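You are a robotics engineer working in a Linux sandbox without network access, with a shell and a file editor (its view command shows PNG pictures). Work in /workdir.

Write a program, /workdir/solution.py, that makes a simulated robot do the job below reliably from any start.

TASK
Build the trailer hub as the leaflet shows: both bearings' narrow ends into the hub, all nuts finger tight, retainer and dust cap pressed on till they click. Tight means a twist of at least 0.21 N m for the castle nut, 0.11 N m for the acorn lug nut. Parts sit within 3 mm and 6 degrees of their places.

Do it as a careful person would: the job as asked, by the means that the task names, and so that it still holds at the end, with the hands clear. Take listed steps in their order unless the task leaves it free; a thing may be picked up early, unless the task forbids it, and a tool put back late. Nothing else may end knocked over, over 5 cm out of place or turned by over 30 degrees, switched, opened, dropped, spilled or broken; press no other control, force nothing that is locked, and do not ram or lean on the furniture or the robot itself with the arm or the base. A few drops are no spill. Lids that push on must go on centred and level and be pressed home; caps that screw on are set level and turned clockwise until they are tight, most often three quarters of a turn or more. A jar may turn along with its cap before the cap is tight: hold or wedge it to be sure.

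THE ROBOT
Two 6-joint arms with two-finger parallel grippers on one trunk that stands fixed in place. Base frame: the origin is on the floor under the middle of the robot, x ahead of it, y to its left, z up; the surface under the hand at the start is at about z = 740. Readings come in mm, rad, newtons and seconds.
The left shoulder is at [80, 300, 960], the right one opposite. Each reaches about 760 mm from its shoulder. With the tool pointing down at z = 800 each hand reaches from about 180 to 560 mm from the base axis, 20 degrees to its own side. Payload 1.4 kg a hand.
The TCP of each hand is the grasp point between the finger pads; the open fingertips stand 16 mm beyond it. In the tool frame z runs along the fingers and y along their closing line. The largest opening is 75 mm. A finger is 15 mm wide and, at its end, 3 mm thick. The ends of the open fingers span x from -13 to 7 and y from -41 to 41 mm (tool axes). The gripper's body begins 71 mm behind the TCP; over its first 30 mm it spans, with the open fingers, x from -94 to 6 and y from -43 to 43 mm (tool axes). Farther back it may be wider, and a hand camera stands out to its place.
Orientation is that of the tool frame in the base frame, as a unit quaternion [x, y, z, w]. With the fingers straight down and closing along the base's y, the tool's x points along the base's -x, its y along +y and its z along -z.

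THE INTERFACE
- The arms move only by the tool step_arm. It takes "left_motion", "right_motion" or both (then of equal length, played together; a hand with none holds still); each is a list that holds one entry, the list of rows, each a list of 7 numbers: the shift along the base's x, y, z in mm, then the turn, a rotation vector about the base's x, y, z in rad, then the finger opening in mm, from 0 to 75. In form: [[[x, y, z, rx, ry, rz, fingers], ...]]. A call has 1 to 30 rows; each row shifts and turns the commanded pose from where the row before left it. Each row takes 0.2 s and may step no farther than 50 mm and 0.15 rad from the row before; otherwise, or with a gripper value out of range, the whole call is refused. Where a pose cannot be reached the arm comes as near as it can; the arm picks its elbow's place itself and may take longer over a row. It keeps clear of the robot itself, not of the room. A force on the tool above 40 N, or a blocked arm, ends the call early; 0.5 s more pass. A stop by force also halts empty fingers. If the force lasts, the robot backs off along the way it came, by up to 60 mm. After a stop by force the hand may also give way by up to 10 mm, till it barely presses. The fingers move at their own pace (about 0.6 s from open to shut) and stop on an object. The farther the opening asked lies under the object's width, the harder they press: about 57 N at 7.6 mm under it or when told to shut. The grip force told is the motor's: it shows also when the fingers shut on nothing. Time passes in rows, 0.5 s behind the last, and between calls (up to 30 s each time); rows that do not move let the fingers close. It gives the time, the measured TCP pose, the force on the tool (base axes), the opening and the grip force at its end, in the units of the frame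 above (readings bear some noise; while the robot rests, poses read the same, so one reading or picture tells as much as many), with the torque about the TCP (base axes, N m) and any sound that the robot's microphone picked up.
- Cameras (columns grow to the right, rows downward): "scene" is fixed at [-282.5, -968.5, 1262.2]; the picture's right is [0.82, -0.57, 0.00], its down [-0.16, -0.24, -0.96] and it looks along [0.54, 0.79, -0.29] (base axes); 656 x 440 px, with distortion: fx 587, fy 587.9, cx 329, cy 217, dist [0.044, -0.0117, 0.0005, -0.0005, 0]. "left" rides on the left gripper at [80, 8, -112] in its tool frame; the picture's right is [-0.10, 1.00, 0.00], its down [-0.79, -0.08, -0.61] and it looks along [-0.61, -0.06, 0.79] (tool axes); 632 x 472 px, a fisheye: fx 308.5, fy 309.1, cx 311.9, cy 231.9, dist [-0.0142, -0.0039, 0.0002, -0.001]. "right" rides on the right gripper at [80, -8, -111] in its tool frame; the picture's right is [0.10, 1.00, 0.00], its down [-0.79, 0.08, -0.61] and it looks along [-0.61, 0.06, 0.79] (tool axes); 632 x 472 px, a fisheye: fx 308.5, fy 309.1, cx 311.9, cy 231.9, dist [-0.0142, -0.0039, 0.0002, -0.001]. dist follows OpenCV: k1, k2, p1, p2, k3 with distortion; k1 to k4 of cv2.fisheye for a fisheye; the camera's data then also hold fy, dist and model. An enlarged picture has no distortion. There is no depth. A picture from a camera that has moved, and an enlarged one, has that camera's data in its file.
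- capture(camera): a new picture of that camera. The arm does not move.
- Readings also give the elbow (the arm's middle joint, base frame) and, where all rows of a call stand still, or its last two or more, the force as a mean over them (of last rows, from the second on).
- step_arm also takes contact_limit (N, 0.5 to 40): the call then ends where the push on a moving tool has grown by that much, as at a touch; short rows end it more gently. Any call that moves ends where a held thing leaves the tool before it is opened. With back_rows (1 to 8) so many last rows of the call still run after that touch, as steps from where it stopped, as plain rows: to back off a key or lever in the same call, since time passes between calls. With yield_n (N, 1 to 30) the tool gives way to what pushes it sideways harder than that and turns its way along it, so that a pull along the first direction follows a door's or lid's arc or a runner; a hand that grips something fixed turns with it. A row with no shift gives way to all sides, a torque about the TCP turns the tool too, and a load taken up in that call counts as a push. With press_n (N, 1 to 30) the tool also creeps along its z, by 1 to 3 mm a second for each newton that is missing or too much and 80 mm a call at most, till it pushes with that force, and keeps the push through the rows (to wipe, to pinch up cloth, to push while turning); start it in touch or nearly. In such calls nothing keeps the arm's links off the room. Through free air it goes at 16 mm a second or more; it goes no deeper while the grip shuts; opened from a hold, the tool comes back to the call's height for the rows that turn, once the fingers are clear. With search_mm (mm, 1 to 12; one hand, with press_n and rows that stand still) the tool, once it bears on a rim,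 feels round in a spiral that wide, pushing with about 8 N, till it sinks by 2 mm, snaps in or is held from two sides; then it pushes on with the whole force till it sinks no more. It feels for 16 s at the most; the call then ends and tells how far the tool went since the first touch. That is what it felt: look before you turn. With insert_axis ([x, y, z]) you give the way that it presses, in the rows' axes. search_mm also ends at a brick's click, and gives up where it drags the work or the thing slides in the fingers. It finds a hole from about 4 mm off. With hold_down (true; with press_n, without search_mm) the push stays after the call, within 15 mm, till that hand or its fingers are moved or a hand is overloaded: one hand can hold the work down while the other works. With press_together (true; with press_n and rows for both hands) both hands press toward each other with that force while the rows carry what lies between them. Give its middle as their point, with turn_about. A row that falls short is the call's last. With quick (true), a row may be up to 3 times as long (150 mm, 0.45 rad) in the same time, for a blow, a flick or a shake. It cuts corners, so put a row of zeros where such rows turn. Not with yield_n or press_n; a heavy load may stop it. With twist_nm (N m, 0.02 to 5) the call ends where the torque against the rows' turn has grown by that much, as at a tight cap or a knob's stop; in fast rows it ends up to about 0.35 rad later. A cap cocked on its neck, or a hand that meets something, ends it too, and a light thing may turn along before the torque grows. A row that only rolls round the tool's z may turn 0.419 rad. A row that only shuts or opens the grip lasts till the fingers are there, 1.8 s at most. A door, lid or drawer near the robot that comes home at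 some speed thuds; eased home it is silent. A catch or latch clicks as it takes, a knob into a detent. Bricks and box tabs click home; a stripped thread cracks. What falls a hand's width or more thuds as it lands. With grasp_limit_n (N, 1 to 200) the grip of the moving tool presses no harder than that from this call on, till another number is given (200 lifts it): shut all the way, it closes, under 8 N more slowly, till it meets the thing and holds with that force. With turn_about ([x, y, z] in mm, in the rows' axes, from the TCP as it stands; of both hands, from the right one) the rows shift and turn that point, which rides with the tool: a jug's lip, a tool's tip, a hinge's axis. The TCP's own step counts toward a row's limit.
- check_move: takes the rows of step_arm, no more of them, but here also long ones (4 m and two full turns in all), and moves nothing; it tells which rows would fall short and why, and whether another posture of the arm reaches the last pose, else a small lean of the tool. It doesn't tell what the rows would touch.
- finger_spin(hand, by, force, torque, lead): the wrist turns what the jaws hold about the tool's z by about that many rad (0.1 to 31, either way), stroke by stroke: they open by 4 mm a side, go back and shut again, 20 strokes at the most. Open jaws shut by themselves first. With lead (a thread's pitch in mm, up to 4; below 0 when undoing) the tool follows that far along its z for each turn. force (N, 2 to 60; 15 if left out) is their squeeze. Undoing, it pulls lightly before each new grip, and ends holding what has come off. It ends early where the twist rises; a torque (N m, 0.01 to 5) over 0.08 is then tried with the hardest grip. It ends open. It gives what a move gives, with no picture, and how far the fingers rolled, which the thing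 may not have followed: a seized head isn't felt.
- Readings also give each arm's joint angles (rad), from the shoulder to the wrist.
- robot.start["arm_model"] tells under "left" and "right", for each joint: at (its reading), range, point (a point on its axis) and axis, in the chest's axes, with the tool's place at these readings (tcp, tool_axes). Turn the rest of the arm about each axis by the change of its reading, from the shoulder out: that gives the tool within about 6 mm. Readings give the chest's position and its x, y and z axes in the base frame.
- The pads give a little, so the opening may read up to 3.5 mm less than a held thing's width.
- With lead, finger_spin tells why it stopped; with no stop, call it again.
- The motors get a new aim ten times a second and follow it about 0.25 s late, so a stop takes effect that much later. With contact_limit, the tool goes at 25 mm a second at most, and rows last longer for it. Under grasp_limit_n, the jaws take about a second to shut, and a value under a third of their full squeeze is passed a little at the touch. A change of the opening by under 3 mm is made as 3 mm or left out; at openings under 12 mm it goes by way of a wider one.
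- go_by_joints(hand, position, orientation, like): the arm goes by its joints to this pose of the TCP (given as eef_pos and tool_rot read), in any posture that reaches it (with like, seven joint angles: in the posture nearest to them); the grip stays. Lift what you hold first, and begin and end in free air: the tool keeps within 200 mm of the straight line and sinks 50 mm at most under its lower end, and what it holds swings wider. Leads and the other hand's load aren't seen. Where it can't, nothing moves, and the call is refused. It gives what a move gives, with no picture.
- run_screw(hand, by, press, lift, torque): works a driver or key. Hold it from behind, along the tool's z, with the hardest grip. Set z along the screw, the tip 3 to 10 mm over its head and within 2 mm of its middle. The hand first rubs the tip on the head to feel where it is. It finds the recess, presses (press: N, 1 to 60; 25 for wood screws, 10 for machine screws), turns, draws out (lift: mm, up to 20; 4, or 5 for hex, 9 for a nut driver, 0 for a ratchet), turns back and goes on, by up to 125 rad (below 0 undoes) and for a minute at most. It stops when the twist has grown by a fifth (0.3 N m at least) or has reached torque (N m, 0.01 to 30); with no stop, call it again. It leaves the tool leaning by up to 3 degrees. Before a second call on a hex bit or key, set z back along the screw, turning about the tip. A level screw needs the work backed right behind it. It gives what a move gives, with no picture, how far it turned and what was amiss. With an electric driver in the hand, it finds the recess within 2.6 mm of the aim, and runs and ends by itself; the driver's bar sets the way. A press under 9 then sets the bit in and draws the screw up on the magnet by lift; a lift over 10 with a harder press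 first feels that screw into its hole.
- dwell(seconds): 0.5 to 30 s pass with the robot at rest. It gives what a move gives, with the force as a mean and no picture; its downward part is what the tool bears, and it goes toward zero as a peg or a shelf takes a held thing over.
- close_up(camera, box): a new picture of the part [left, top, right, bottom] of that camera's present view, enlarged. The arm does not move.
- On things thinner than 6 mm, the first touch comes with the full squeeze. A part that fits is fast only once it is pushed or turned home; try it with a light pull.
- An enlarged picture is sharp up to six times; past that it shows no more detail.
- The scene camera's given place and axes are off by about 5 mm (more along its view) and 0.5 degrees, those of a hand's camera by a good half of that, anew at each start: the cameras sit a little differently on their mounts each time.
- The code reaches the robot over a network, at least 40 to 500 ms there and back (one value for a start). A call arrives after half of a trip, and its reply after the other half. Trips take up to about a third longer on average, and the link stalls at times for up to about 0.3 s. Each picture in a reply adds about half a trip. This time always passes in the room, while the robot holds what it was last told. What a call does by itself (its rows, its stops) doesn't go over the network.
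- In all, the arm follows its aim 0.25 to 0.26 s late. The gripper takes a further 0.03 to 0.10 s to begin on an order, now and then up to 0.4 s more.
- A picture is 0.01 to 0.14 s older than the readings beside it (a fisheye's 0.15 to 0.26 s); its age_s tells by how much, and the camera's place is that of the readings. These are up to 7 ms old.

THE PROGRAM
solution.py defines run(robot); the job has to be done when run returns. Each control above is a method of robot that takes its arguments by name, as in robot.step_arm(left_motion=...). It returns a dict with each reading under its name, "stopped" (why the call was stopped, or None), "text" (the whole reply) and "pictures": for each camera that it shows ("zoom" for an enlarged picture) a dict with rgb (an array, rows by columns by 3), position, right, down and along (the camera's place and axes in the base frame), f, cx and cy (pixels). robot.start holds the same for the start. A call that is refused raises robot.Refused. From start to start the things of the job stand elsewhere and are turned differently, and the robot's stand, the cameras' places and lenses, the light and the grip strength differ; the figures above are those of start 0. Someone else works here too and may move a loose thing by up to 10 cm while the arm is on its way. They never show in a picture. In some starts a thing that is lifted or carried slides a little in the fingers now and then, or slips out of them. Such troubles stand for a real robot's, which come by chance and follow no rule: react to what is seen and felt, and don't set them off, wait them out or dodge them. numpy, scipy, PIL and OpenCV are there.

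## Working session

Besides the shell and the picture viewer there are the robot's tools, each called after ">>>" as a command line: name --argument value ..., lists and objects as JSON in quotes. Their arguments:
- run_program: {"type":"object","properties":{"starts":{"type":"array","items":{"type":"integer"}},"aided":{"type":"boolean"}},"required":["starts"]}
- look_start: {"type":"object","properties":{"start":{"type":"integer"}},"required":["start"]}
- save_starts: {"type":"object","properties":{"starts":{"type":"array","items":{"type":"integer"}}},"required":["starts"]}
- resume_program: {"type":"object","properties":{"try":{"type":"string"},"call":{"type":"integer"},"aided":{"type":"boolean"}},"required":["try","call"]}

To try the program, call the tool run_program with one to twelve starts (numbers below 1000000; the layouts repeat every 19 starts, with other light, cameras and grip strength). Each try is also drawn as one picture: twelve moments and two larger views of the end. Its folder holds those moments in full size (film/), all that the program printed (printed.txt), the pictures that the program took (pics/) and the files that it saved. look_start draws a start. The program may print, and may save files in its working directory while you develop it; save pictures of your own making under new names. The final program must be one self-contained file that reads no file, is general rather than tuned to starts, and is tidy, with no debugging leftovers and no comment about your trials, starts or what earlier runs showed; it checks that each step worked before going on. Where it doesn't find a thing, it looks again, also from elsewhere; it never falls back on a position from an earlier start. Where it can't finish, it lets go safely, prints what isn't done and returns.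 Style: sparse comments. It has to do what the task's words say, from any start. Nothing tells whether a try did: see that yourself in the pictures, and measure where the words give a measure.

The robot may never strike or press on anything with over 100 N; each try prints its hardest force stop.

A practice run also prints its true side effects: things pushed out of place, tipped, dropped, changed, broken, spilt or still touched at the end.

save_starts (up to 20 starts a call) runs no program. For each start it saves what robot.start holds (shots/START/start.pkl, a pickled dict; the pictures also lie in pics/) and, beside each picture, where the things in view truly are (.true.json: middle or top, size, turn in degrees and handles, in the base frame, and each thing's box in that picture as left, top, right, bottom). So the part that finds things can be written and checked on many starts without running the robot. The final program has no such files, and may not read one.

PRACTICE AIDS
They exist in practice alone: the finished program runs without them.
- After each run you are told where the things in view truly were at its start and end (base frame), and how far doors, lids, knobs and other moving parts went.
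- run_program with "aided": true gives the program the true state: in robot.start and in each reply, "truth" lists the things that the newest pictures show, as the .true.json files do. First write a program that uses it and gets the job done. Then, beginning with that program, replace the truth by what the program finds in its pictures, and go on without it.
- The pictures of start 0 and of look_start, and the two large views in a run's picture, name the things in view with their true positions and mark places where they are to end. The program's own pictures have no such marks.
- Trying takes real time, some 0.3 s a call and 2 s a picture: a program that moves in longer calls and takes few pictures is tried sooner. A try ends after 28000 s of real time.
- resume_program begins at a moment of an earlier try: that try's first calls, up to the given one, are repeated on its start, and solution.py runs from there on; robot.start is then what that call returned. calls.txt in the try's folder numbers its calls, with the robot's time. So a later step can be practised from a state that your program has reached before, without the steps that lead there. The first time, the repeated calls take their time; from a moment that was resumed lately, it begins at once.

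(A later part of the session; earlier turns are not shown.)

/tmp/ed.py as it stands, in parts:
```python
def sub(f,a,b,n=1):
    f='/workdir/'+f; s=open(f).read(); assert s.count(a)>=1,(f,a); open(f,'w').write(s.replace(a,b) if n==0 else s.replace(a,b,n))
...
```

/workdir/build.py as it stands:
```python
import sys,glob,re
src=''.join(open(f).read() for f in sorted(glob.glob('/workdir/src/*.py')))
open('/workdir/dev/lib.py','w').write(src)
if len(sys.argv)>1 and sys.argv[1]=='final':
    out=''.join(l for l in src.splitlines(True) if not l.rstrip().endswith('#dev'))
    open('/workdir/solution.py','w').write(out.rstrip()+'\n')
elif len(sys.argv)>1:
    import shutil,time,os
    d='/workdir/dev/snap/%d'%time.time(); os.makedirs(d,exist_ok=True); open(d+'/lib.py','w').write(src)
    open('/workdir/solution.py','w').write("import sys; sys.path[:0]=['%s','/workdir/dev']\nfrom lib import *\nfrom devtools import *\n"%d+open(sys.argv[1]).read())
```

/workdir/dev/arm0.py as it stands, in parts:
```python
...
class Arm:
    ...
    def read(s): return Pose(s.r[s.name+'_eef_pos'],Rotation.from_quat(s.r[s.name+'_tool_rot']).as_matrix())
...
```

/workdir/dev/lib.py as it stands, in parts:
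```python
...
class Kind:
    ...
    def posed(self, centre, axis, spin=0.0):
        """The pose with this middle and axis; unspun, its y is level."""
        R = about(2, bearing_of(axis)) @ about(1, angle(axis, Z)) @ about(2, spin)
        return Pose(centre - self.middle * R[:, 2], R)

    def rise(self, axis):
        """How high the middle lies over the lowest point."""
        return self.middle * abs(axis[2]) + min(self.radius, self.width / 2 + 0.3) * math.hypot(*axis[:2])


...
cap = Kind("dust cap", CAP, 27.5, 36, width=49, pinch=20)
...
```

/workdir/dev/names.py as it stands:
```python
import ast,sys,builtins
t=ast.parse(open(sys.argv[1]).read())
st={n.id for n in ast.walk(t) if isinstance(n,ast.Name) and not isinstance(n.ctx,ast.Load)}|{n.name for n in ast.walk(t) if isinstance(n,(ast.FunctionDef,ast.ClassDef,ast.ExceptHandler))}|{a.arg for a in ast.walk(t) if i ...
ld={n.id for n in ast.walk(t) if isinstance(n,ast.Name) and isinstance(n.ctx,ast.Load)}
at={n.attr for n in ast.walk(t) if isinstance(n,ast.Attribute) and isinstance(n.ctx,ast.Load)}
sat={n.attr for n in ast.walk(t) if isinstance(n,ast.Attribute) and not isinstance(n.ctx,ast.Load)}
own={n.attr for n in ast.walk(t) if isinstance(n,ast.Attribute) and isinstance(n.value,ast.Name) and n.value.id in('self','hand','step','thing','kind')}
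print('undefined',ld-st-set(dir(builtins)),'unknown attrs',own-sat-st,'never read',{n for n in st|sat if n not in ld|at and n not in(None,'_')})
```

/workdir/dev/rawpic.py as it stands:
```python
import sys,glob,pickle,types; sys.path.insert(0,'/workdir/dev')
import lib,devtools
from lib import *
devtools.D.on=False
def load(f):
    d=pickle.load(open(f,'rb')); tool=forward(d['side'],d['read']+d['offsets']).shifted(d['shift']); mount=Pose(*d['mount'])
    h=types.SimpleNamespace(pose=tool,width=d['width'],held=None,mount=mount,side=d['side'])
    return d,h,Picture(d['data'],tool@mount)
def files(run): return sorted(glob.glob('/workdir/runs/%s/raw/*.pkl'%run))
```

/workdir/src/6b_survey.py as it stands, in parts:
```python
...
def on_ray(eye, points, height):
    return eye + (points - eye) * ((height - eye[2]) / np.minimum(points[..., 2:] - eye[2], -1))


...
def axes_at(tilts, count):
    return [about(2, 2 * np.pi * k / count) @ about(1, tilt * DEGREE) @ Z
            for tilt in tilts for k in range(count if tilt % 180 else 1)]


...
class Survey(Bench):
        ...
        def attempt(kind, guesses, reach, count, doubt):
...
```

```bash
cd /workdir; ls; wc -l src/*; cat src/6b_survey.py
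```

```text
bak
build.py
dev
m.sh
pics
raw.sh
runs
shots
solution.py
src
st.sh
start0
    79 src/1_geometry.py
   184 src/2_shapes.py
   156 src/3_pictures.py
   301 src/4_arm.py
   125 src/5_room.py
   100 src/6_job.py
   450 src/6b_survey.py
   482 src/7_skills.py
   440 src/8_fit.py
   348 src/9_run.py
  2665 total
# ---------------------------------------------------------------- looking round

GRID = np.dstack(np.meshgrid(np.arange(170, 800, 2.0), np.arange(-420, 700, 2.0), [TABLE + 8], indexing="ij"))
LOOKOUTS = [(330, -260), (570, -240), (450, -120), (330, -20), (570, 60), (330, 230), (570, 400), (330, 500)]
PARTS = [seal, inner, outer, hub, washer, castle, retainer, cap] + 5 * [lug]


def plan_view(hand, picture):
    """The table as seen from straight above, and where the picture shows it past the fingers."""
    rgb, known = picture.sample(GRID, 2)
    ray = (GRID - picture.pose.p) @ picture.pose.R @ hand.mount.R.T
    return rgb, known & (ray[..., 0] > -0.53 * ray[..., 2])


def disc(size):
    return cv2.getStructuringElement(cv2.MORPH_ELLIPSE, (size, size))


def grown(mask, size):
    return cv2.dilate(mask.astype(np.uint8), disc(size)) > 0


def shrunk(mask, size):
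    return ~grown(~mask, size)


def opened(mask, size):
    return grown(shrunk(mask, size), size)


def blobs(mask, least):
    count, labels, stats, _ = cv2.connectedComponentsWithStats(mask.astype(np.uint8))
    return [labels == k for k in sorted(range(1, count), key=lambda k: -stats[k, 4]) if stats[k, 4] >= least]


def hull_of(cells):
    corners = cv2.convexHull(np.clip(cells, -5000, 5000).round().astype(np.int32)[:, ::-1])
    return cv2.fillConvexPoly(np.zeros(GRID.shape[:2], np.uint8), corners, 1) > 0


def cell_of(points):
    return (points - GRID[0, 0])[..., :2] / 2


def on_ray(eye, points, height):
    return eye + (points - eye) * ((height - eye[2]) / np.minimum(points[..., 2:] - eye[2], -1))


def shadow(solids, eye):
    """The cells of the plan view that solids cover as seen from eye."""
    mask = np.zeros(GRID.shape[:2], bool)
    for x, y, c, s, a, b, r, *heights in solids:
        rim = [(u + a * np.sign(u), v + b * np.sign(v)) for u, v in polygon(r + 0.01, 12, 0.1)]
        points = np.array([(x + c * u - s * v, y + s * u + c * v, z) for u, v in rim for z in heights])
        mask |= hull_of(cell_of(on_ray(eye, points, TABLE + 8)))
    return mask


def hues(rgb):
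    """How much redder than blue, and how much greener than either."""
    r, g, b = np.moveaxis(np.log(rgb + 8.0), -1, 0)
    return r - b, g - np.maximum(r, b)


def green_plate(rgb, known):
    """About where the stand's plate lies, going by its near edge."""
    green = opened(known & (hues(rgb)[1] > 0.08) & (GRID[..., 1] > -200) & (GRID[..., 0] < 680), 5)
    for blob in blobs(grown(green, 21), 900):
        x, y, _ = GRID[blob & green].T
        return np.array([x.min() + 60, (y.min() + y.max()) / 2, TABLE])


def share_in_view(picture, thing):
    uv = picture.project(thing.pose @ outline_of(thing.kind.shape, thing.pose, picture.pose.p)[0])
    return ((uv > 0) & (uv < picture.rgb.shape[1::-1])).all(1).mean()


def axes_at(tilts, count):
    return [about(2, 2 * np.pi * k / count) @ about(1, tilt * DEGREE) @ Z
            for tilt in tilts for k in range(count if tilt % 180 else 1)]


def ways_to_lie(kind, oddness):
    """The axes and spins of a part that lies plainly (0), leans on an edge (1) or has tumbled (2)."""
    if kind is lug:
        return [(axis, spin * DEGREE) for axis in axes_at(([92], [0, 68, 114], [180, 45, 130])[oddness], 24)
                for spin in (range(0, 60, 10) if abs(axis[2]) > 0.9 else (30,))]
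    tumbled = [] if kind is outer else [90] if kind in (seal, inner, washer) else [90, 180]
    axes = axes_at(([0], [14, 29], tumbled)[oddness], (1, 8, 16)[oddness])
    return [(axis, spin * DEGREE) for axis in axes for spin in ((0, 15, 30, 45) if kind is castle else (0,))]


def evidence(patch, shape, pose, others):
    """By how many mm a shape's edges that show in the patch outweigh those that do not."""
    points, tangents = outline_of(shape, pose, patch.pose.p, others)
    if len(points) < 12:
        return -99.0
    uv, normal, _ = patch.project(pose @ points, tangents @ pose.R.T)
    g = patch.profiles(uv, normal, np.arange(-2, 2.1, 0.5))
    peak = g[:, 2:-2].max(1)
    apart = (uv[:, None] - uv) * patch.grain
    crowd = np.exp(-(apart ** 2).sum(2) / 18 - (apart * normal[:, None]).sum(2) ** 2 / 0.7).sum(1) / 7.5
    return float(((edginess(peak) * (peak >= 0.97 * g.max(1)) - 0.33) / crowd * patch.covers(uv)).sum())


class Survey(Bench):
    def viewpoint(self, hand, point, distance, slant, heading):
        """The tool pose that shows a point from a distance, slant away from the vertical."""
        R = tool_axes(heading, slant - 13 * DEGREE)
        return Pose(point - distance * tool_axes(heading, slant)[:, 2] - R @ hand.mount.p, R)

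    def usable(self, hand, pose):
        q = hand.inverse(pose)
        return hand.ease(q) > 0.03 and self.room(hand, q)[0] > 25

    def overlook(self, hand, point, distance=400, aside=0.0, slant=0):
        """Bring the camera over a point, about as asked, and take in the whole view."""
        self.make_way(hand)
        point = np.array([*point[:2], TABLE + 10])
        ahead = bearing_of(point - shoulder(hand.side))
        views = itertools.product(range(220, 700, 40), range(12, 64, 6), np.arange(-5, 6) * 0.3)
        for far, tilt, turned in sorted(views, key=lambda v: abs(v[0] - distance) / 5 + abs(v[1] - slant) + 18 * abs(v[2] - aside)):
            pose = self.viewpoint(hand, point, far, tilt * DEGREE, ahead + turned)
            if self.usable(hand, pose):
                hand.opening = 75.0
                self.travel(hand, pose)
                return hand.look()
        raise Trouble("no view of the table")

    def hand_for(self, point):
        return self.left if point[1] > -10 else self.right

    @staticmethod
    def screens(hand):
        """What hides a part of the view: the fingers and what they hold."""
        return [(fingers(hand.width), hand.pose)] + ([(hand.held.kind.shape, hand.part)] if hand.held else [])

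    def tall(self, point, skip=None):
        """The things that may hide a point."""
        return [t for t in (self.stand, *self.mounted, *self.things) if t is not skip and np.linalg.norm(t.centre - point) < 260
                and (t.kind.height > 40 or (t.kind is cap and t in self.mounted))]

    @staticmethod
    def fix_camera(hand, pictures):
        """Find where the camera truly sits from the fingertips, which stay put while the table passes."""
        rgb = np.median([picture.rgb for picture in pictures], 0).astype(np.uint8)
        kind = Kind("fingers", fingers(75), 45, 10, grain=0.3)
        guesses = [Pose(unit(hand.mount.p) * depth) for depth in np.arange(-14, 14.1, 2)]
        pose, score = locate(Picture({**hand.lens, "rgb": rgb}, hand.mount), kind, guesses, 10, (5, 0.002), tries=5)
        log('camera', hand.name, pose.p, score)  #dev
        hand.mount = pose.inv @ hand.mount

    def sight_landmark(self, hand, read, picture, thing, reach):
        """Look for the stand or the board in a picture, and note how it lay to the tool."""
        tool, ray = picture.pose @ hand.mount.inv, unit(thing.centre - picture.pose.p)
        guesses = [thing.pose.shifted(0.75 * depth * ray).turned(about(2, a))
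                   for depth in np.arange(-reach, reach + 1, 8) for a in ((0, -0.06, 0.06) if reach > 20 else (0,))]
        pose, score = locate(picture, thing.kind, guesses, reach, (8, 0.04), [(fingers(75), tool)])
        log('  seen', thing.kind.name, hand.name, pose and pose.p - thing.pose.p, score)  #dev
        if score > 0.45:
            self.sightings.append((hand, read, thing, tool.inv @ pose))
            self.calibrate(hand)
        return score > 0.45

    def calibrate(self, hand):
        """Fit an arm's joint offsets to its sightings; the left arm's also fix the places of what it saw."""
        sightings = [sighting[1:] for sighting in self.sightings if sighting[0] is hand]
        loose = [thing for thing in (self.stand, self.board) if thing and hand is self.left]
        start = np.concatenate([np.zeros(9), *([*t.pose.p[:2], bearing_of(t.pose.R[:, 0])] for t in loose)])
        doubt = np.array([0.006] * 3 + [0.05] * 3 + [3] * 3 + [100] * 3 * len(loose))

        def apply(x):
            # However the wrist is askew, the readings place the fingertips well near the home posture.
            hand.offsets, hand.shift = x[:6], x[6:9] + forward(hand.side, HOME).p - forward(hand.side, HOME + x[:6]).p
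            for thing, (px, py, yaw) in zip(loose, x[9:].reshape(-1, 3)):
                thing.pose = Pose([px, py, TABLE], about(2, yaw))

        def misfit(x):
            apply(x)
            parts = [(x - start) / doubt]
            for read, thing, seen in sightings:
                pose, middle = hand.forward(read + x[:6]) @ seen, thing.kind.middle * Z
                blur = np.linalg.norm(seen.p - hand.mount.p) / 200
                parts += [(pose @ middle - thing.centre) / blur, rotvec(pose.R @ thing.pose.R.T) / blur / 0.004]
            return np.concatenate(parts)

        fit = least_squares(misfit, start, loss="soft_l1", x_scale=[0.01] * 6 + [3] * 3 + [3, 3, 0.01] * len(loose))
        apply(fit.x)
        log('calibrate', hand.name, np.degrees(fit.x[:6]), fit.x[6:], 'rms', np.sqrt((fit.fun[len(start):].reshape(-1, 6) ** 2).mean(0)))  #dev

    def find_stand(self, hand):
        points = [self.stand.pose.p if self.stand else (480, 200), (440, 80), (470, 330), (560, 200), (370, 200)] * 3
        for _ in range(15):
            point = points.pop(0)
            plate = green_plate(*plan_view(hand, self.overlook(hand, point)))
            if plate is not None and np.linalg.norm(plate[:2] - point[:2]) > 70:
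                points.insert(0, plate)
            elif plate is not None:
                if hand is self.left:
                    self.stand = Thing(stand, Pose(plate))
                if self.sight_landmark(hand, hand.read, hand.look((plate + 70 * Z, 165)), self.stand, 64):
                    return
        raise Trouble("cannot find the stand")

    def study_stand(self, hand, count):
        """Look at the stand from postures as unlike as can be."""
        chance, seen = self.random, [hand.q]
        for _ in range(count):
            poses = (self.viewpoint(hand, self.stand.centre, chance.uniform(230, 330 if hand is self.left else 600),
                                    chance.uniform(18, 60) * DEGREE, chance.uniform(-1.8, 1.8)) for _ in range(300))
            poses = list(itertools.islice((pose for pose in poses if self.usable(hand, pose)), 20))
            with contextlib.suppress(Trouble):
                self.travel(hand, max(poses, default=hand.pose, key=lambda pose: min(
                    np.linalg.norm((hand.inverse(pose) - q) * [1, 2, 2, 1, 1, 0.4]) for q in seen)))
                picture = hand.look((self.stand.centre, 135))
                if self.sight_landmark(hand, hand.read, picture, self.stand, 32 if len(seen) < 3 else 16):
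                    seen.append(hand.q)

    def get_bearings(self):
        """Find the stand, the board and the table's edges, and how the arms and their cameras truly sit."""
        views = []
        for point in LOOKOUTS:
            hand = self.hand_for(point)
            picture = self.overlook(hand, point)
            views.append((hand, hand.read, picture))
        for hand, count in ((self.left, 6), (self.right, 2)):
            self.fix_camera(hand, [picture for who, _, picture in views if who is hand])
            self.find_stand(hand)
            self.study_stand(hand, count)
        lookouts = views[:]
        self.find_board(views)
        for (hand, read, picture), thing in itertools.product(lookouts, filter(None, (self.board, self.stand))):
            picture.pose = hand.forward(read + hand.offsets) @ hand.mount
            if share_in_view(picture, thing) > 0.6 and np.linalg.norm(thing.centre - picture.pose.p) < 560:
                self.sight_landmark(hand, read, picture, thing, 24)
        self.chart(*self.mosaic(views))

    def mosaic(self, views):
        """How much warmer in colour than the mat each cell is, by the steepest view of it, and which were seen."""
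        warmth, steepest = np.zeros(GRID.shape[:2]), np.full(GRID.shape[:2], 0.45)
        for hand, read, picture in views:
            picture.pose = hand.forward(read + hand.offsets) @ hand.mount
            rgb, known = plan_view(hand, picture)
            steep = known * -unit(GRID - picture.pose.p)[..., 2]
            warm = hues(rgb)[0]
            warmth = np.where(steep > steepest, warm - np.percentile(warm[known], 15), warmth)
            steepest = np.maximum(steepest, steep)
        return warmth, steepest > 0.45

    def find_board(self, views):
        wood = opened(self.mosaic(views)[0] > 0.62, 25)
        for blob in blobs(wood, 5000)[:1]:
            (x, y), _, yaw = cv2.minAreaRect(GRID[blob][:, :2].astype(np.float32))
            self.board = Thing(board, Pose([x, y, TABLE], about(2, ((yaw + 45) % 90 - 135) * DEGREE)))
            for hand in self.hands:
                for point in (self.board.centre, self.board.centre + 30 * X):
                    picture = self.overlook(hand, point, 440, self.random.uniform(-0.5, 0.5))
                    views.append((hand, hand.read, picture))
                    self.sight_landmark(hand, hand.read, picture, self.board, 32)

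    def chart(self, warmth, known):
        """Mark out the mat and the leaflet, and see where the hub lies."""
        mat = opened(known & (warmth < 0.2), 9)
        self.mat = hull_of(np.argwhere(np.any(blobs(mat, 3000), 0)))
        overhead = np.array([400, 0, 1e5])
        grey = known & ~mat & ~shadow([s for t in (self.stand, self.board) if t for s in t.solids()], overhead)
        depth = cv2.distanceTransform((grey & self.mat).astype(np.uint8), cv2.DIST_L2, 5) * (GRID[..., 0] < 660)
        peaks = np.argwhere((depth == cv2.dilate(depth, disc(61))) & (depth > 15))
        for i, j in sorted(peaks, key=lambda peak: peak[0] / 10 - depth[tuple(peak)])[:4]:
            if self.find_hub(GRID[i, j]):
                grey &= np.linalg.norm((GRID - self.things[-1].centre)[..., :2], axis=-1) > 100
                break
        self.unknown = []
        for blob in blobs(opened(grey & grown(self.mat, 41) & (GRID[..., 0] > 560) & (abs(GRID[..., 1] - 170) < 480), 31), 2000)[:1]:
            front = np.array([GRID[column.argmax(), j] for j, column in enumerate(blob.T) if column.any()])
            lines = [(about(2, a), front @ about(2, a)) for a in np.arange(-25, 26) * DEGREE]
            R, local = max(lines, key=lambda line: (line[1][:, 0] < np.percentile(line[1][:, 0], 10) + 6).sum())
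            foot = local[local[:, 0] < np.percentile(local[:, 0], 10) + 14]
            x, y, half = np.median(foot[:, 0]) - 5, (foot[0, 1] + foot[-1, 1]) / 2, 445 - min(np.ptp(foot[:, 1]), 420) / 2
            self.unknown = [solid(R @ [x + 100 + 14 * k, y, TABLE], 0, 40 * k + 40, (100 - 14 * k, half), bearing_of(R[:, 0]))
                            for k in range(7)]
            log('leaflet', R @ [x + 100, y, 0], bearing_of(R[:, 0]) / DEGREE, half)  #dev

    def hub_near(self, hand, picture, point, tilts):
        """The pose and score of the hub near a point of the table, standing or tipped by one of some angles."""
        pose, score, slack = Pose([*point[:2], self.ground(point)]), 0.0, 0.15 if any(tilts) else 0.06
        for reach in (110, 60, 25):
            seen = pose @ (hub.middle * Z)
            guesses = [hub.posed(on_ray(picture.pose.p, seen, self.ground(seen) + hub.rise(axis)), axis, spin * DEGREE)
                       for axis in axes_at(tilts, 18) for spin in range(0, 72, 24 if any(tilts) else 12)]
            pose, score = locate(picture, hub, guesses, reach, (8, slack), self.screens(hand), tries=3 + 3 * any(tilts))
            if pose is None or score > 0.45:
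                break
        return pose, score

    def find_hub(self, point, fallen=False):
        hand = self.hand_for(point)
        try:
            picture = self.overlook(hand, point)
        except Trouble:
            return False
        pose, score = self.hub_near(hand, picture, point, [0])
        if fallen and score < 0.45:
            pose, score = max((pose, score), self.hub_near(hand, picture, point, [12, 46]), key=lambda fit: fit[1])
        if score > 0.3:
            picture = hand.look((pose @ (45 * Z), 110))
            pose, score = locate(picture, hub, hub.spins(pose), 10, (6, 0.06), self.screens(hand))
        log('hub?', point, pose and (pose.p, angle(pose.axis, Z) / DEGREE), score)  #dev
        if score > 0.45:
            self.things.append(self.grounded(Thing(hub, pose), picture.pose.p))
        return score > 0.45

    def grounded(self, thing, eye):
        """Slide a thing along its line of sight till it rests on what is under it."""
        centre, axis = thing.centre, thing.pose.axis
        for level in (Z, -Z):
            if angle(axis, level) < (5 if self.uneven(centre, thing.kind.span) else 12) * DEGREE:
                thing.pose, axis = thing.pose.turned(swing(axis, level), centre), level
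        kind, downhill = thing.kind, unit(axis * [1, 1, 0]) * np.sign(axis[2])
        if kind is lug:
            feet = [-14 * downhill] if abs(axis[2]) > 0.15 else [-9 * axis, 9 * axis] if abs(axis[2]) < 0.6 else [0]
        else:
            feet = [0.8 * kind.radius * downhill * (abs(axis[2]) > 0.6)]
        height = max(self.ground(centre + foot) for foot in feet) + kind.rise(axis)
        if abs(height - centre[2]) < 16:
            thing.pose = thing.pose.shifted(on_ray(eye, centre, height) - centre)
        return thing

    def oddities(self, hand, picture, passed):
        """The cells in good view whose colour is not that of the mat, the board, the plate or a known thing."""
        rgb, known = plan_view(hand, picture)
        eye, (warmth, green) = picture.pose.p, hues(rgb)
        plate, wood = (shadow(t.solids()[:1] if t else [], eye) for t in (self.stand, self.board))
        hidden = shadow(self.stand.solids()[1:] + self.unknown + [s for t in self.things + self.mounted for s in t.solids()], eye)
        known &= shrunk(self.mat, 13) & ~grown(hidden, 7) & (unit(GRID - eye)[..., 2] < -0.62) & ~passed
        bare = known & ~plate & ~wood
        if bare.sum() < 200:
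            return known & False
        warmth -= np.median(warmth[bare])
        plain = (((warmth < 0.16) & ~shrunk(plate | wood, 9)) | ((green > 0.03) & grown(plate, 9))
                 | ((warmth > 0.56) & (warmth < 1.2) & grown(wood, 9)))
        rim = grown(plate | wood, 9) & ~shrunk(plate | wood, 9)
        return known & (opened(~plain, 5) | (opened(~plain, 3) & ~rim) | ((green > 0.08) & ~grown(plate, 9)))

    def identify(self, hand, picture, spot, kinds):
        """The part, of some kinds, that a picture shows near a spot of the plan view, and the evidence for it."""
        eye, floor, fits = picture.pose.p, self.ground(spot), [(0.0, None)]
        others = self.screens(hand) + [(t.kind.shape, t.pose) for t in self.tall(spot)]
        patches = {gain: [Patch(picture, spot, 52, grain, gain) for grain in (0.7, 0.3)] for gain in {k.gain for k in kinds}}

        def attempt(kind, guesses, reach, count, doubt):
            coarse, fine = patches[kind.gain]
            hits = [hit for guess in guesses for hit in search(coarse, kind.shape, guess, reach, others[:1])]
            for _, prior in sorted(hits, key=lambda hit: -hit[0])[:count]:
                pose = refine(coarse, kind.shape, prior, prior, (3, 0.1), others, (4, 3, 2, 2))
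                pose = refine(fine, kind.shape, pose, prior, (3, 0.1), others, (4, 3, 2))
                fits.append((evidence(fine, kind.shape, pose, others) - doubt, Thing(kind, pose)))
                self.debug.append((round(fits[-1][0]), kind.name, oddness))  #dev
            return max(fits, key=lambda fit: fit[0])

        for oddness, enough in enumerate((70, 45, 35)):
            for kind in kinds:
                guesses = [kind.posed(on_ray(eye, spot, floor + kind.rise(axis) - 4 * (oddness == 1)), axis, spin)
                           for axis, spin in ways_to_lie(kind, oddness)]
                weight, thing = attempt(kind, guesses, 20, 6 if kind is lug else 3, 6 * (oddness > 0))
            if weight > enough and (oddness or not self.uneven(thing.centre, thing.kind.span)):
                break
        if thing and thing.kind is lug:
            heading = bearing_of(thing.pose.axis)
            guesses = [lug.posed(thing.centre, about(2, heading + a) @ [1, 0, -0.04], spin)
                       for a in (-0.15, 0, 0.15, 3, 3.14, 3.3) for spin in (np.pi / 6, 0)]
            weight, thing = attempt(lug, guesses, 8, 8, 0)
        if thing and thing.kind is cap and thing.pose.axis[2] > 0.6:
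            weight, thing = attempt(cap, [cap.posed(thing.centre, -Z)], 14, 1, 0)
        if thing: trace(thing.kind.name, patches[thing.kind.gain][1], [(thing.kind.shape, thing.pose, others)], weight)  #dev
        return weight, thing

    def lacking(self, known=None):
        """The kinds of part that are not among some things, or all that are known; a bearing may lie either way up."""
        count = collections.Counter(inner if kind is outer else kind for kind in PARTS)
        count.subtract(inner if t.kind is outer else t.kind for t in (self.things + self.mounted if known is None else known))
        return [kind for kind in dict.fromkeys(PARTS) if count[inner if kind is outer else kind] > 0]

    def take_fix(self, hand, picture):
        """Make the hand's reckoning agree with the nearest landmark in a whole view."""
        for thing in sorted(filter(None, (self.board, self.hub or self.stand)), key=lambda t: np.linalg.norm(t.centre - picture.pose.p)):
            if share_in_view(picture, thing) > 0.55:
                pose, score = locate(picture, thing.kind, [thing.pose], 24, (5, 0.015), self.screens(hand), tries=2)
                if score > 0.5:
                    hand.register(pose @ (thing.kind.middle * Z), thing.centre)
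                    log('  fix', thing.kind.name, pose @ (thing.kind.middle * Z) - thing.centre, score)  #dev
                    picture.pose = hand.eye
                    return

    def scan(self, hand, picture):
        """Name whatever unknown things a whole view shows."""
        self.take_fix(hand, picture)
        passed, kinds = np.zeros(GRID.shape[:2], bool), [kind for kind in self.lacking(self.mounted) if kind is not hub]
        for _ in range(14):
            found = blobs(shrunk(grown(self.oddities(hand, picture, passed), 9), 9), 40)
            if not found or not self.lacking():
                return
            cells = GRID[found[0]]
            far = cells[np.linalg.norm(cells - cells.mean(0), axis=1).argmax()]
            spot = cells[np.linalg.norm(cells - far, axis=1) < 68].mean(0)
            weight, thing = self.identify(hand, hand.look((spot, 60)), spot, kinds)
            sure = thing and weight > (55 if thing.kind not in self.lacking() else 30 if thing.kind is lug else 45)
            new = sure and self.note(self.grounded(thing, picture.pose.p), weight)
            passed |= np.linalg.norm(GRID - spot, axis=-1) < (8 if new else 26)

    def scan_flange(self, hand):
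        """Look for what may have fallen on the hub's flange."""
        picture = hand.look((np.array([*self.hub.pose.p[:2], FLANGE]), 105))
        for x, y in polygon(50, 11):
            if self.lacking():
                weight, thing = self.identify(hand, picture, np.array([x, y, 0]) + [*self.hub.pose.p[:2], FLANGE + 8], self.lacking())
                if weight > 45 and all(np.linalg.norm(t.centre - thing.centre) > 19 for t in self.mounted):
                    self.note(self.grounded(thing, picture.pose.p), weight)

    def note(self, thing, weight):
        """Keep a thing in mind, unless there is better evidence for its spot; tells whether the spot is new."""
        thing.evidence = weight
        log('found', thing.kind.name, thing.centre, 'tilt', angle(thing.pose.axis, Z) / DEGREE, thing.evidence)  #dev
        rivals = [t for t in self.things if np.linalg.norm(thing.centre - t.centre) < 0.35 * (thing.kind.width + t.kind.width)]
        if all(thing.evidence > t.evidence for t in rivals):
            single = thing.kind not in (inner, outer, lug)
            self.things = [t for t in self.things if t not in rivals and not (single and t.kind is thing.kind)] + [thing]
        return not rivals

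    def survey(self, first=()):
        """Look over the table, from ever other sides, till every part is accounted for."""
        chance = self.random
        views = [(point, 330, aside, 0) for point in first for aside in np.roll([0, -0.9, 0.9], max(self.setbacks - 1, 0))]
        views += [(point, 400, 0, 0) for point in LOOKOUTS]
        for _ in range(2):
            views += [(self.stand.centre + [30, 0, 0], 320, aside, 30) for aside in (-1.5, 1.5, 0)]
            views += [(point + chance.uniform(-60, 60, 2), 350, chance.uniform(-1.2, 1.2), 25) for point in np.array(LOOKOUTS)]
        for point, distance, aside, slant in views:
            if not self.lacking():
                break
            hand = self.hand_for(point)
            with contextlib.suppress(Trouble):
                if hub in self.lacking():
                    self.find_hub(np.array([*point[:2], TABLE]), fallen=True)
                self.scan(hand, self.overlook(hand, point, distance, aside, slant))
                if self.hub and self.lacking() and slant == 30:
                    self.scan_flange(hand)
        self.searches += bool(self.lacking())
```

```bash
cd /workdir; cat dev/t_cap.py; ls runs/062_start3/raw | head -50; cat /tmp/ed.py
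```

```text
from rawpic import *
import time
np.set_printoptions(precision=1,suppress=True)
class S(Handling):
    def __init__(s): s.board=None; s.hub=None; s.things=[]; s.mounted=[]; s.debug=[]; s.stand=Thing(stand,Pose([2000,0,TABLE]))
B=S()
for run,lo,hi in (('059_start199',1015,1275),):
  for f in files(run)[135:200]:
    d,h,pic=load(f)
    if not lo<d['t']<hi or d['hold']: continue
    tr=[t for t in d['truth'] or [] if 'cap' in t['name']]
    if not tr: continue
    c=np.array(tr[0]['centre'],float); uv=pic.project(c); H,W=pic.rgb.shape[:2]
    if not (0.2*W<uv[0]<0.8*W and 0.2*H<uv[1]<0.8*H) or pic.f[0]<400 or c[2]>770: continue
    h.look=lambda *a:pic
    w,t=B.identify(h,pic,on_ray(pic.pose.p,c,TABLE+8),[cap,retainer,lug])
    try: p=B.see(h,Thing(cap,cap.posed(c,Z)),24); r='%.0f'%(angle(p.axis,Z)/DEGREE)
    except Missing: r='missing'
    print(f[-7:-4],int(d['t']),c,tr[0]['tilt'],'identify',t.kind.name,'%.0f tilt %.0f'%(w,angle(t.pose.axis,Z)/DEGREE),'see',r)
001.pkl
002.pkl
003.pkl
004.pkl
005.pkl
006.pkl
007.pkl
008.pkl
009.pkl
010.pkl
011.pkl
012.pkl
013.pkl
014.pkl
015.pkl
016.pkl
017.pkl
018.pkl
019.pkl
020.pkl
021.pkl
022.pkl
023.pkl
024.pkl
025.pkl
026.pkl
027.pkl
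028.pkl
029.pkl
030.pkl
031.pkl
032.pkl
033.pkl
034.pkl
035.pkl
036.pkl
037.pkl
038.pkl
039.pkl
040.pkl
041.pkl
042.pkl
043.pkl
044.pkl
045.pkl
046.pkl
047.pkl
048.pkl
049.pkl
050.pkl
def sub(f,a,b,n=1):
    f='/workdir/'+f; s=open(f).read(); assert s.count(a)>=1,(f,a); open(f,'w').write(s.replace(a,b) if n==0 else s.replace(a,b,n))
def cut(f,a,b,new):
    f='/workdir/'+f; s=open(f).read(); i=s.index(a); j=s.index(b,i+1) if b else len(s); open(f,'w').write(s[:i]+new+s[j:])
```

```bash
cd /workdir; python3 - <<'E'
exec(open('/tmp/ed.py').read())
sub('src/6b_survey.py',"""            weight, thing = attempt(cap, [cap.posed(thing.centre, -Z)], 14, 1, 0)
""","""            weight, thing = attempt(cap, [cap.posed(thing.centre, -Z)], 14, 1, 0)
            if weight < 90:
                middle = on_ray(eye, thing.centre, floor + cap.rise(X))
                weight, thing = attempt(cap, [cap.posed(middle, axis) for axis in axes_at([97], 18)], 16, 4, 0)
""")
E
python3 build.py; cd dev; sed -e "s/('059_start199',1015,1275),/('062_start3',290,460),('062_start1',0,700)/; s/\[135:200\]//; s/ or c\[2\]>770//" t_cap.py > t_cap2.py; time timeout 280 python3 t_cap2.py 2>&1 | tail -40
```

```text
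060 300 [276. 169. 766.] 97 identify lug nut 27 tilt 105 see missing
062 313 [276. 169. 766.] 97 identify dust cap 139 tilt 96 see missing
063 327 [276. 169. 766.] 97 identify lug nut 29 tilt 88 see missing
065 337 [276. 169. 766.] 97 identify lug nut 37 tilt 85 see missing
070 352 [276. 169. 766.] 97 identify lug nut 30 tilt 81 see missing
073 362 [276. 169. 766.] 97 identify lug nut 29 tilt 86 see missing
075 375 [276. 169. 766.] 97 identify dust cap 133 tilt 96 see missing
076 390 [276. 169. 766.] 97 identify dust cap 61 tilt 97 see missing
078 400 [276. 169. 766.] 97 identify lug nut 29 tilt 86 see missing
080 406 [276. 169. 766.] 97 identify lug nut 29 tilt 84 see missing
085 420 [276. 169. 766.] 97 identify lug nut 26 tilt 81 see missing
088 437 [276. 169. 766.] 97 identify dust cap 131 tilt 96 see 13
089 450 [276. 169. 766.] 97 identify lug nut 24 tilt 86 see missing
047 227 [359. 431. 758.] 0 identify dust cap 265 tilt 1 see 1
048 236 [359. 431. 758.] 0 identify dust cap 220 tilt 1 see 1
049 238 [359. 431. 758.] 0 identify dust cap 166 tilt 1 see 1
053 268 [362. 381. 758.] 180 identify dust cap 177 tilt 174 see 174
054 280 [362. 381. 758.] 180 identify dust cap 82 tilt 179 see 179
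055 283 [362. 381. 758.] 180 identify dust cap 49 tilt 1 see 178
059 316 [325. 434. 758.] 180 identify dust cap 206 tilt 176 see 176
060 329 [325. 434. 758.] 180 identify dust cap 99 tilt 179 see 179
061 332 [325. 433. 758.] 180 identify dust cap 61 tilt 177 see 176
063 357 [389. 453. 766.] 97 identify dust cap 78 tilt 93 see missing
064 366 [389. 453. 766.] 97 identify dust cap 244 tilt 97 see missing
065 368 [389. 453. 766.] 97 identify dust cap 61 tilt 91 see 179
067 399 [383. 455. 758.] 0 identify dust cap 247 tilt 1 see 1
real	0m24.481s
user	0m23.882s
sys	0m0.592s
```

```bash
cd /workdir; cp -r src bak/src_063; python3 build.py final; python3 dev/names.py solution.py; python3 -c "import ast;ast.parse(open('solution.py').read())"; grep -n "log(\|trace(\|#dev\|debug\|open(\|truth" solution.py | head; wc solution.py; head -40 solution.py; (cd dev; timeout 200 python3 dry.py 1 0 5 2>&1 | tail -3)
```

```text
undefined set() unknown attrs set() never read {'run', '__matmul__'}
303:        tone = cv2.GaussianBlur(np.log(self.rgb.astype(np.float32) + 20), (0, 0), 0.8)
994:    r, g, b = np.moveaxis(np.log(rgb + 8.0), -1, 0)
  2617  17319 136811 solution.py
"""Builds the trailer hub on its spindle with two arms and their hand cameras."""
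import collections
import contextlib
import functools
import itertools
import math
import re

import cv2
import numpy as np
from scipy.optimize import least_squares
from scipy.spatial import ConvexHull
from scipy.spatial.transform import Rotation

cv2.setNumThreads(1)
X, Y, Z = np.eye(3)
DEGREE = np.pi / 180
TABLE = 740.0


def unit(v):
    return v / (np.linalg.norm(v, axis=-1, keepdims=True) + 1e-12)


def turn(vector):
    return Rotation.from_rotvec(vector).as_matrix()


def rotvec(matrix):
    return Rotation.from_matrix(matrix).as_rotvec()


def angle(a, b):
    return float(np.arccos(np.clip(unit(a) @ unit(b), -1, 1)))


def bearing_of(v):
    return math.atan2(v[1], v[0])


0 13 OK t914 p132 cpu56 GRE-15 INN+35 re:cas re:ret HUB+25 OUT+35 re:was WAS+15 CAS+15 w15/190 RET+15 DUS+15 re:lug LUG+15 w15/190 re:lug LUG-35 w15/190 re:lug LUG-35 w15/170 re:lug LUG+15 w15/190 re:lug LUG-35 w15/170 
5 13 OK t773 p120 cpu56 GRE-15 INN+15 re:lug re:lug HUB+15 OUT+15 WAS+25 CAS+15 w15/190 RET+25 DUS+15 LUG-35 w15/190 LUG-35 w15/190 re:lug LUG-35 w15/180 re:lug LUG-35 w15/190 re:lug LUG-35 w15/180 BUMPS [(-4, 'grease seal', ['bring_on', 'bring_on', 'sink'])]
```

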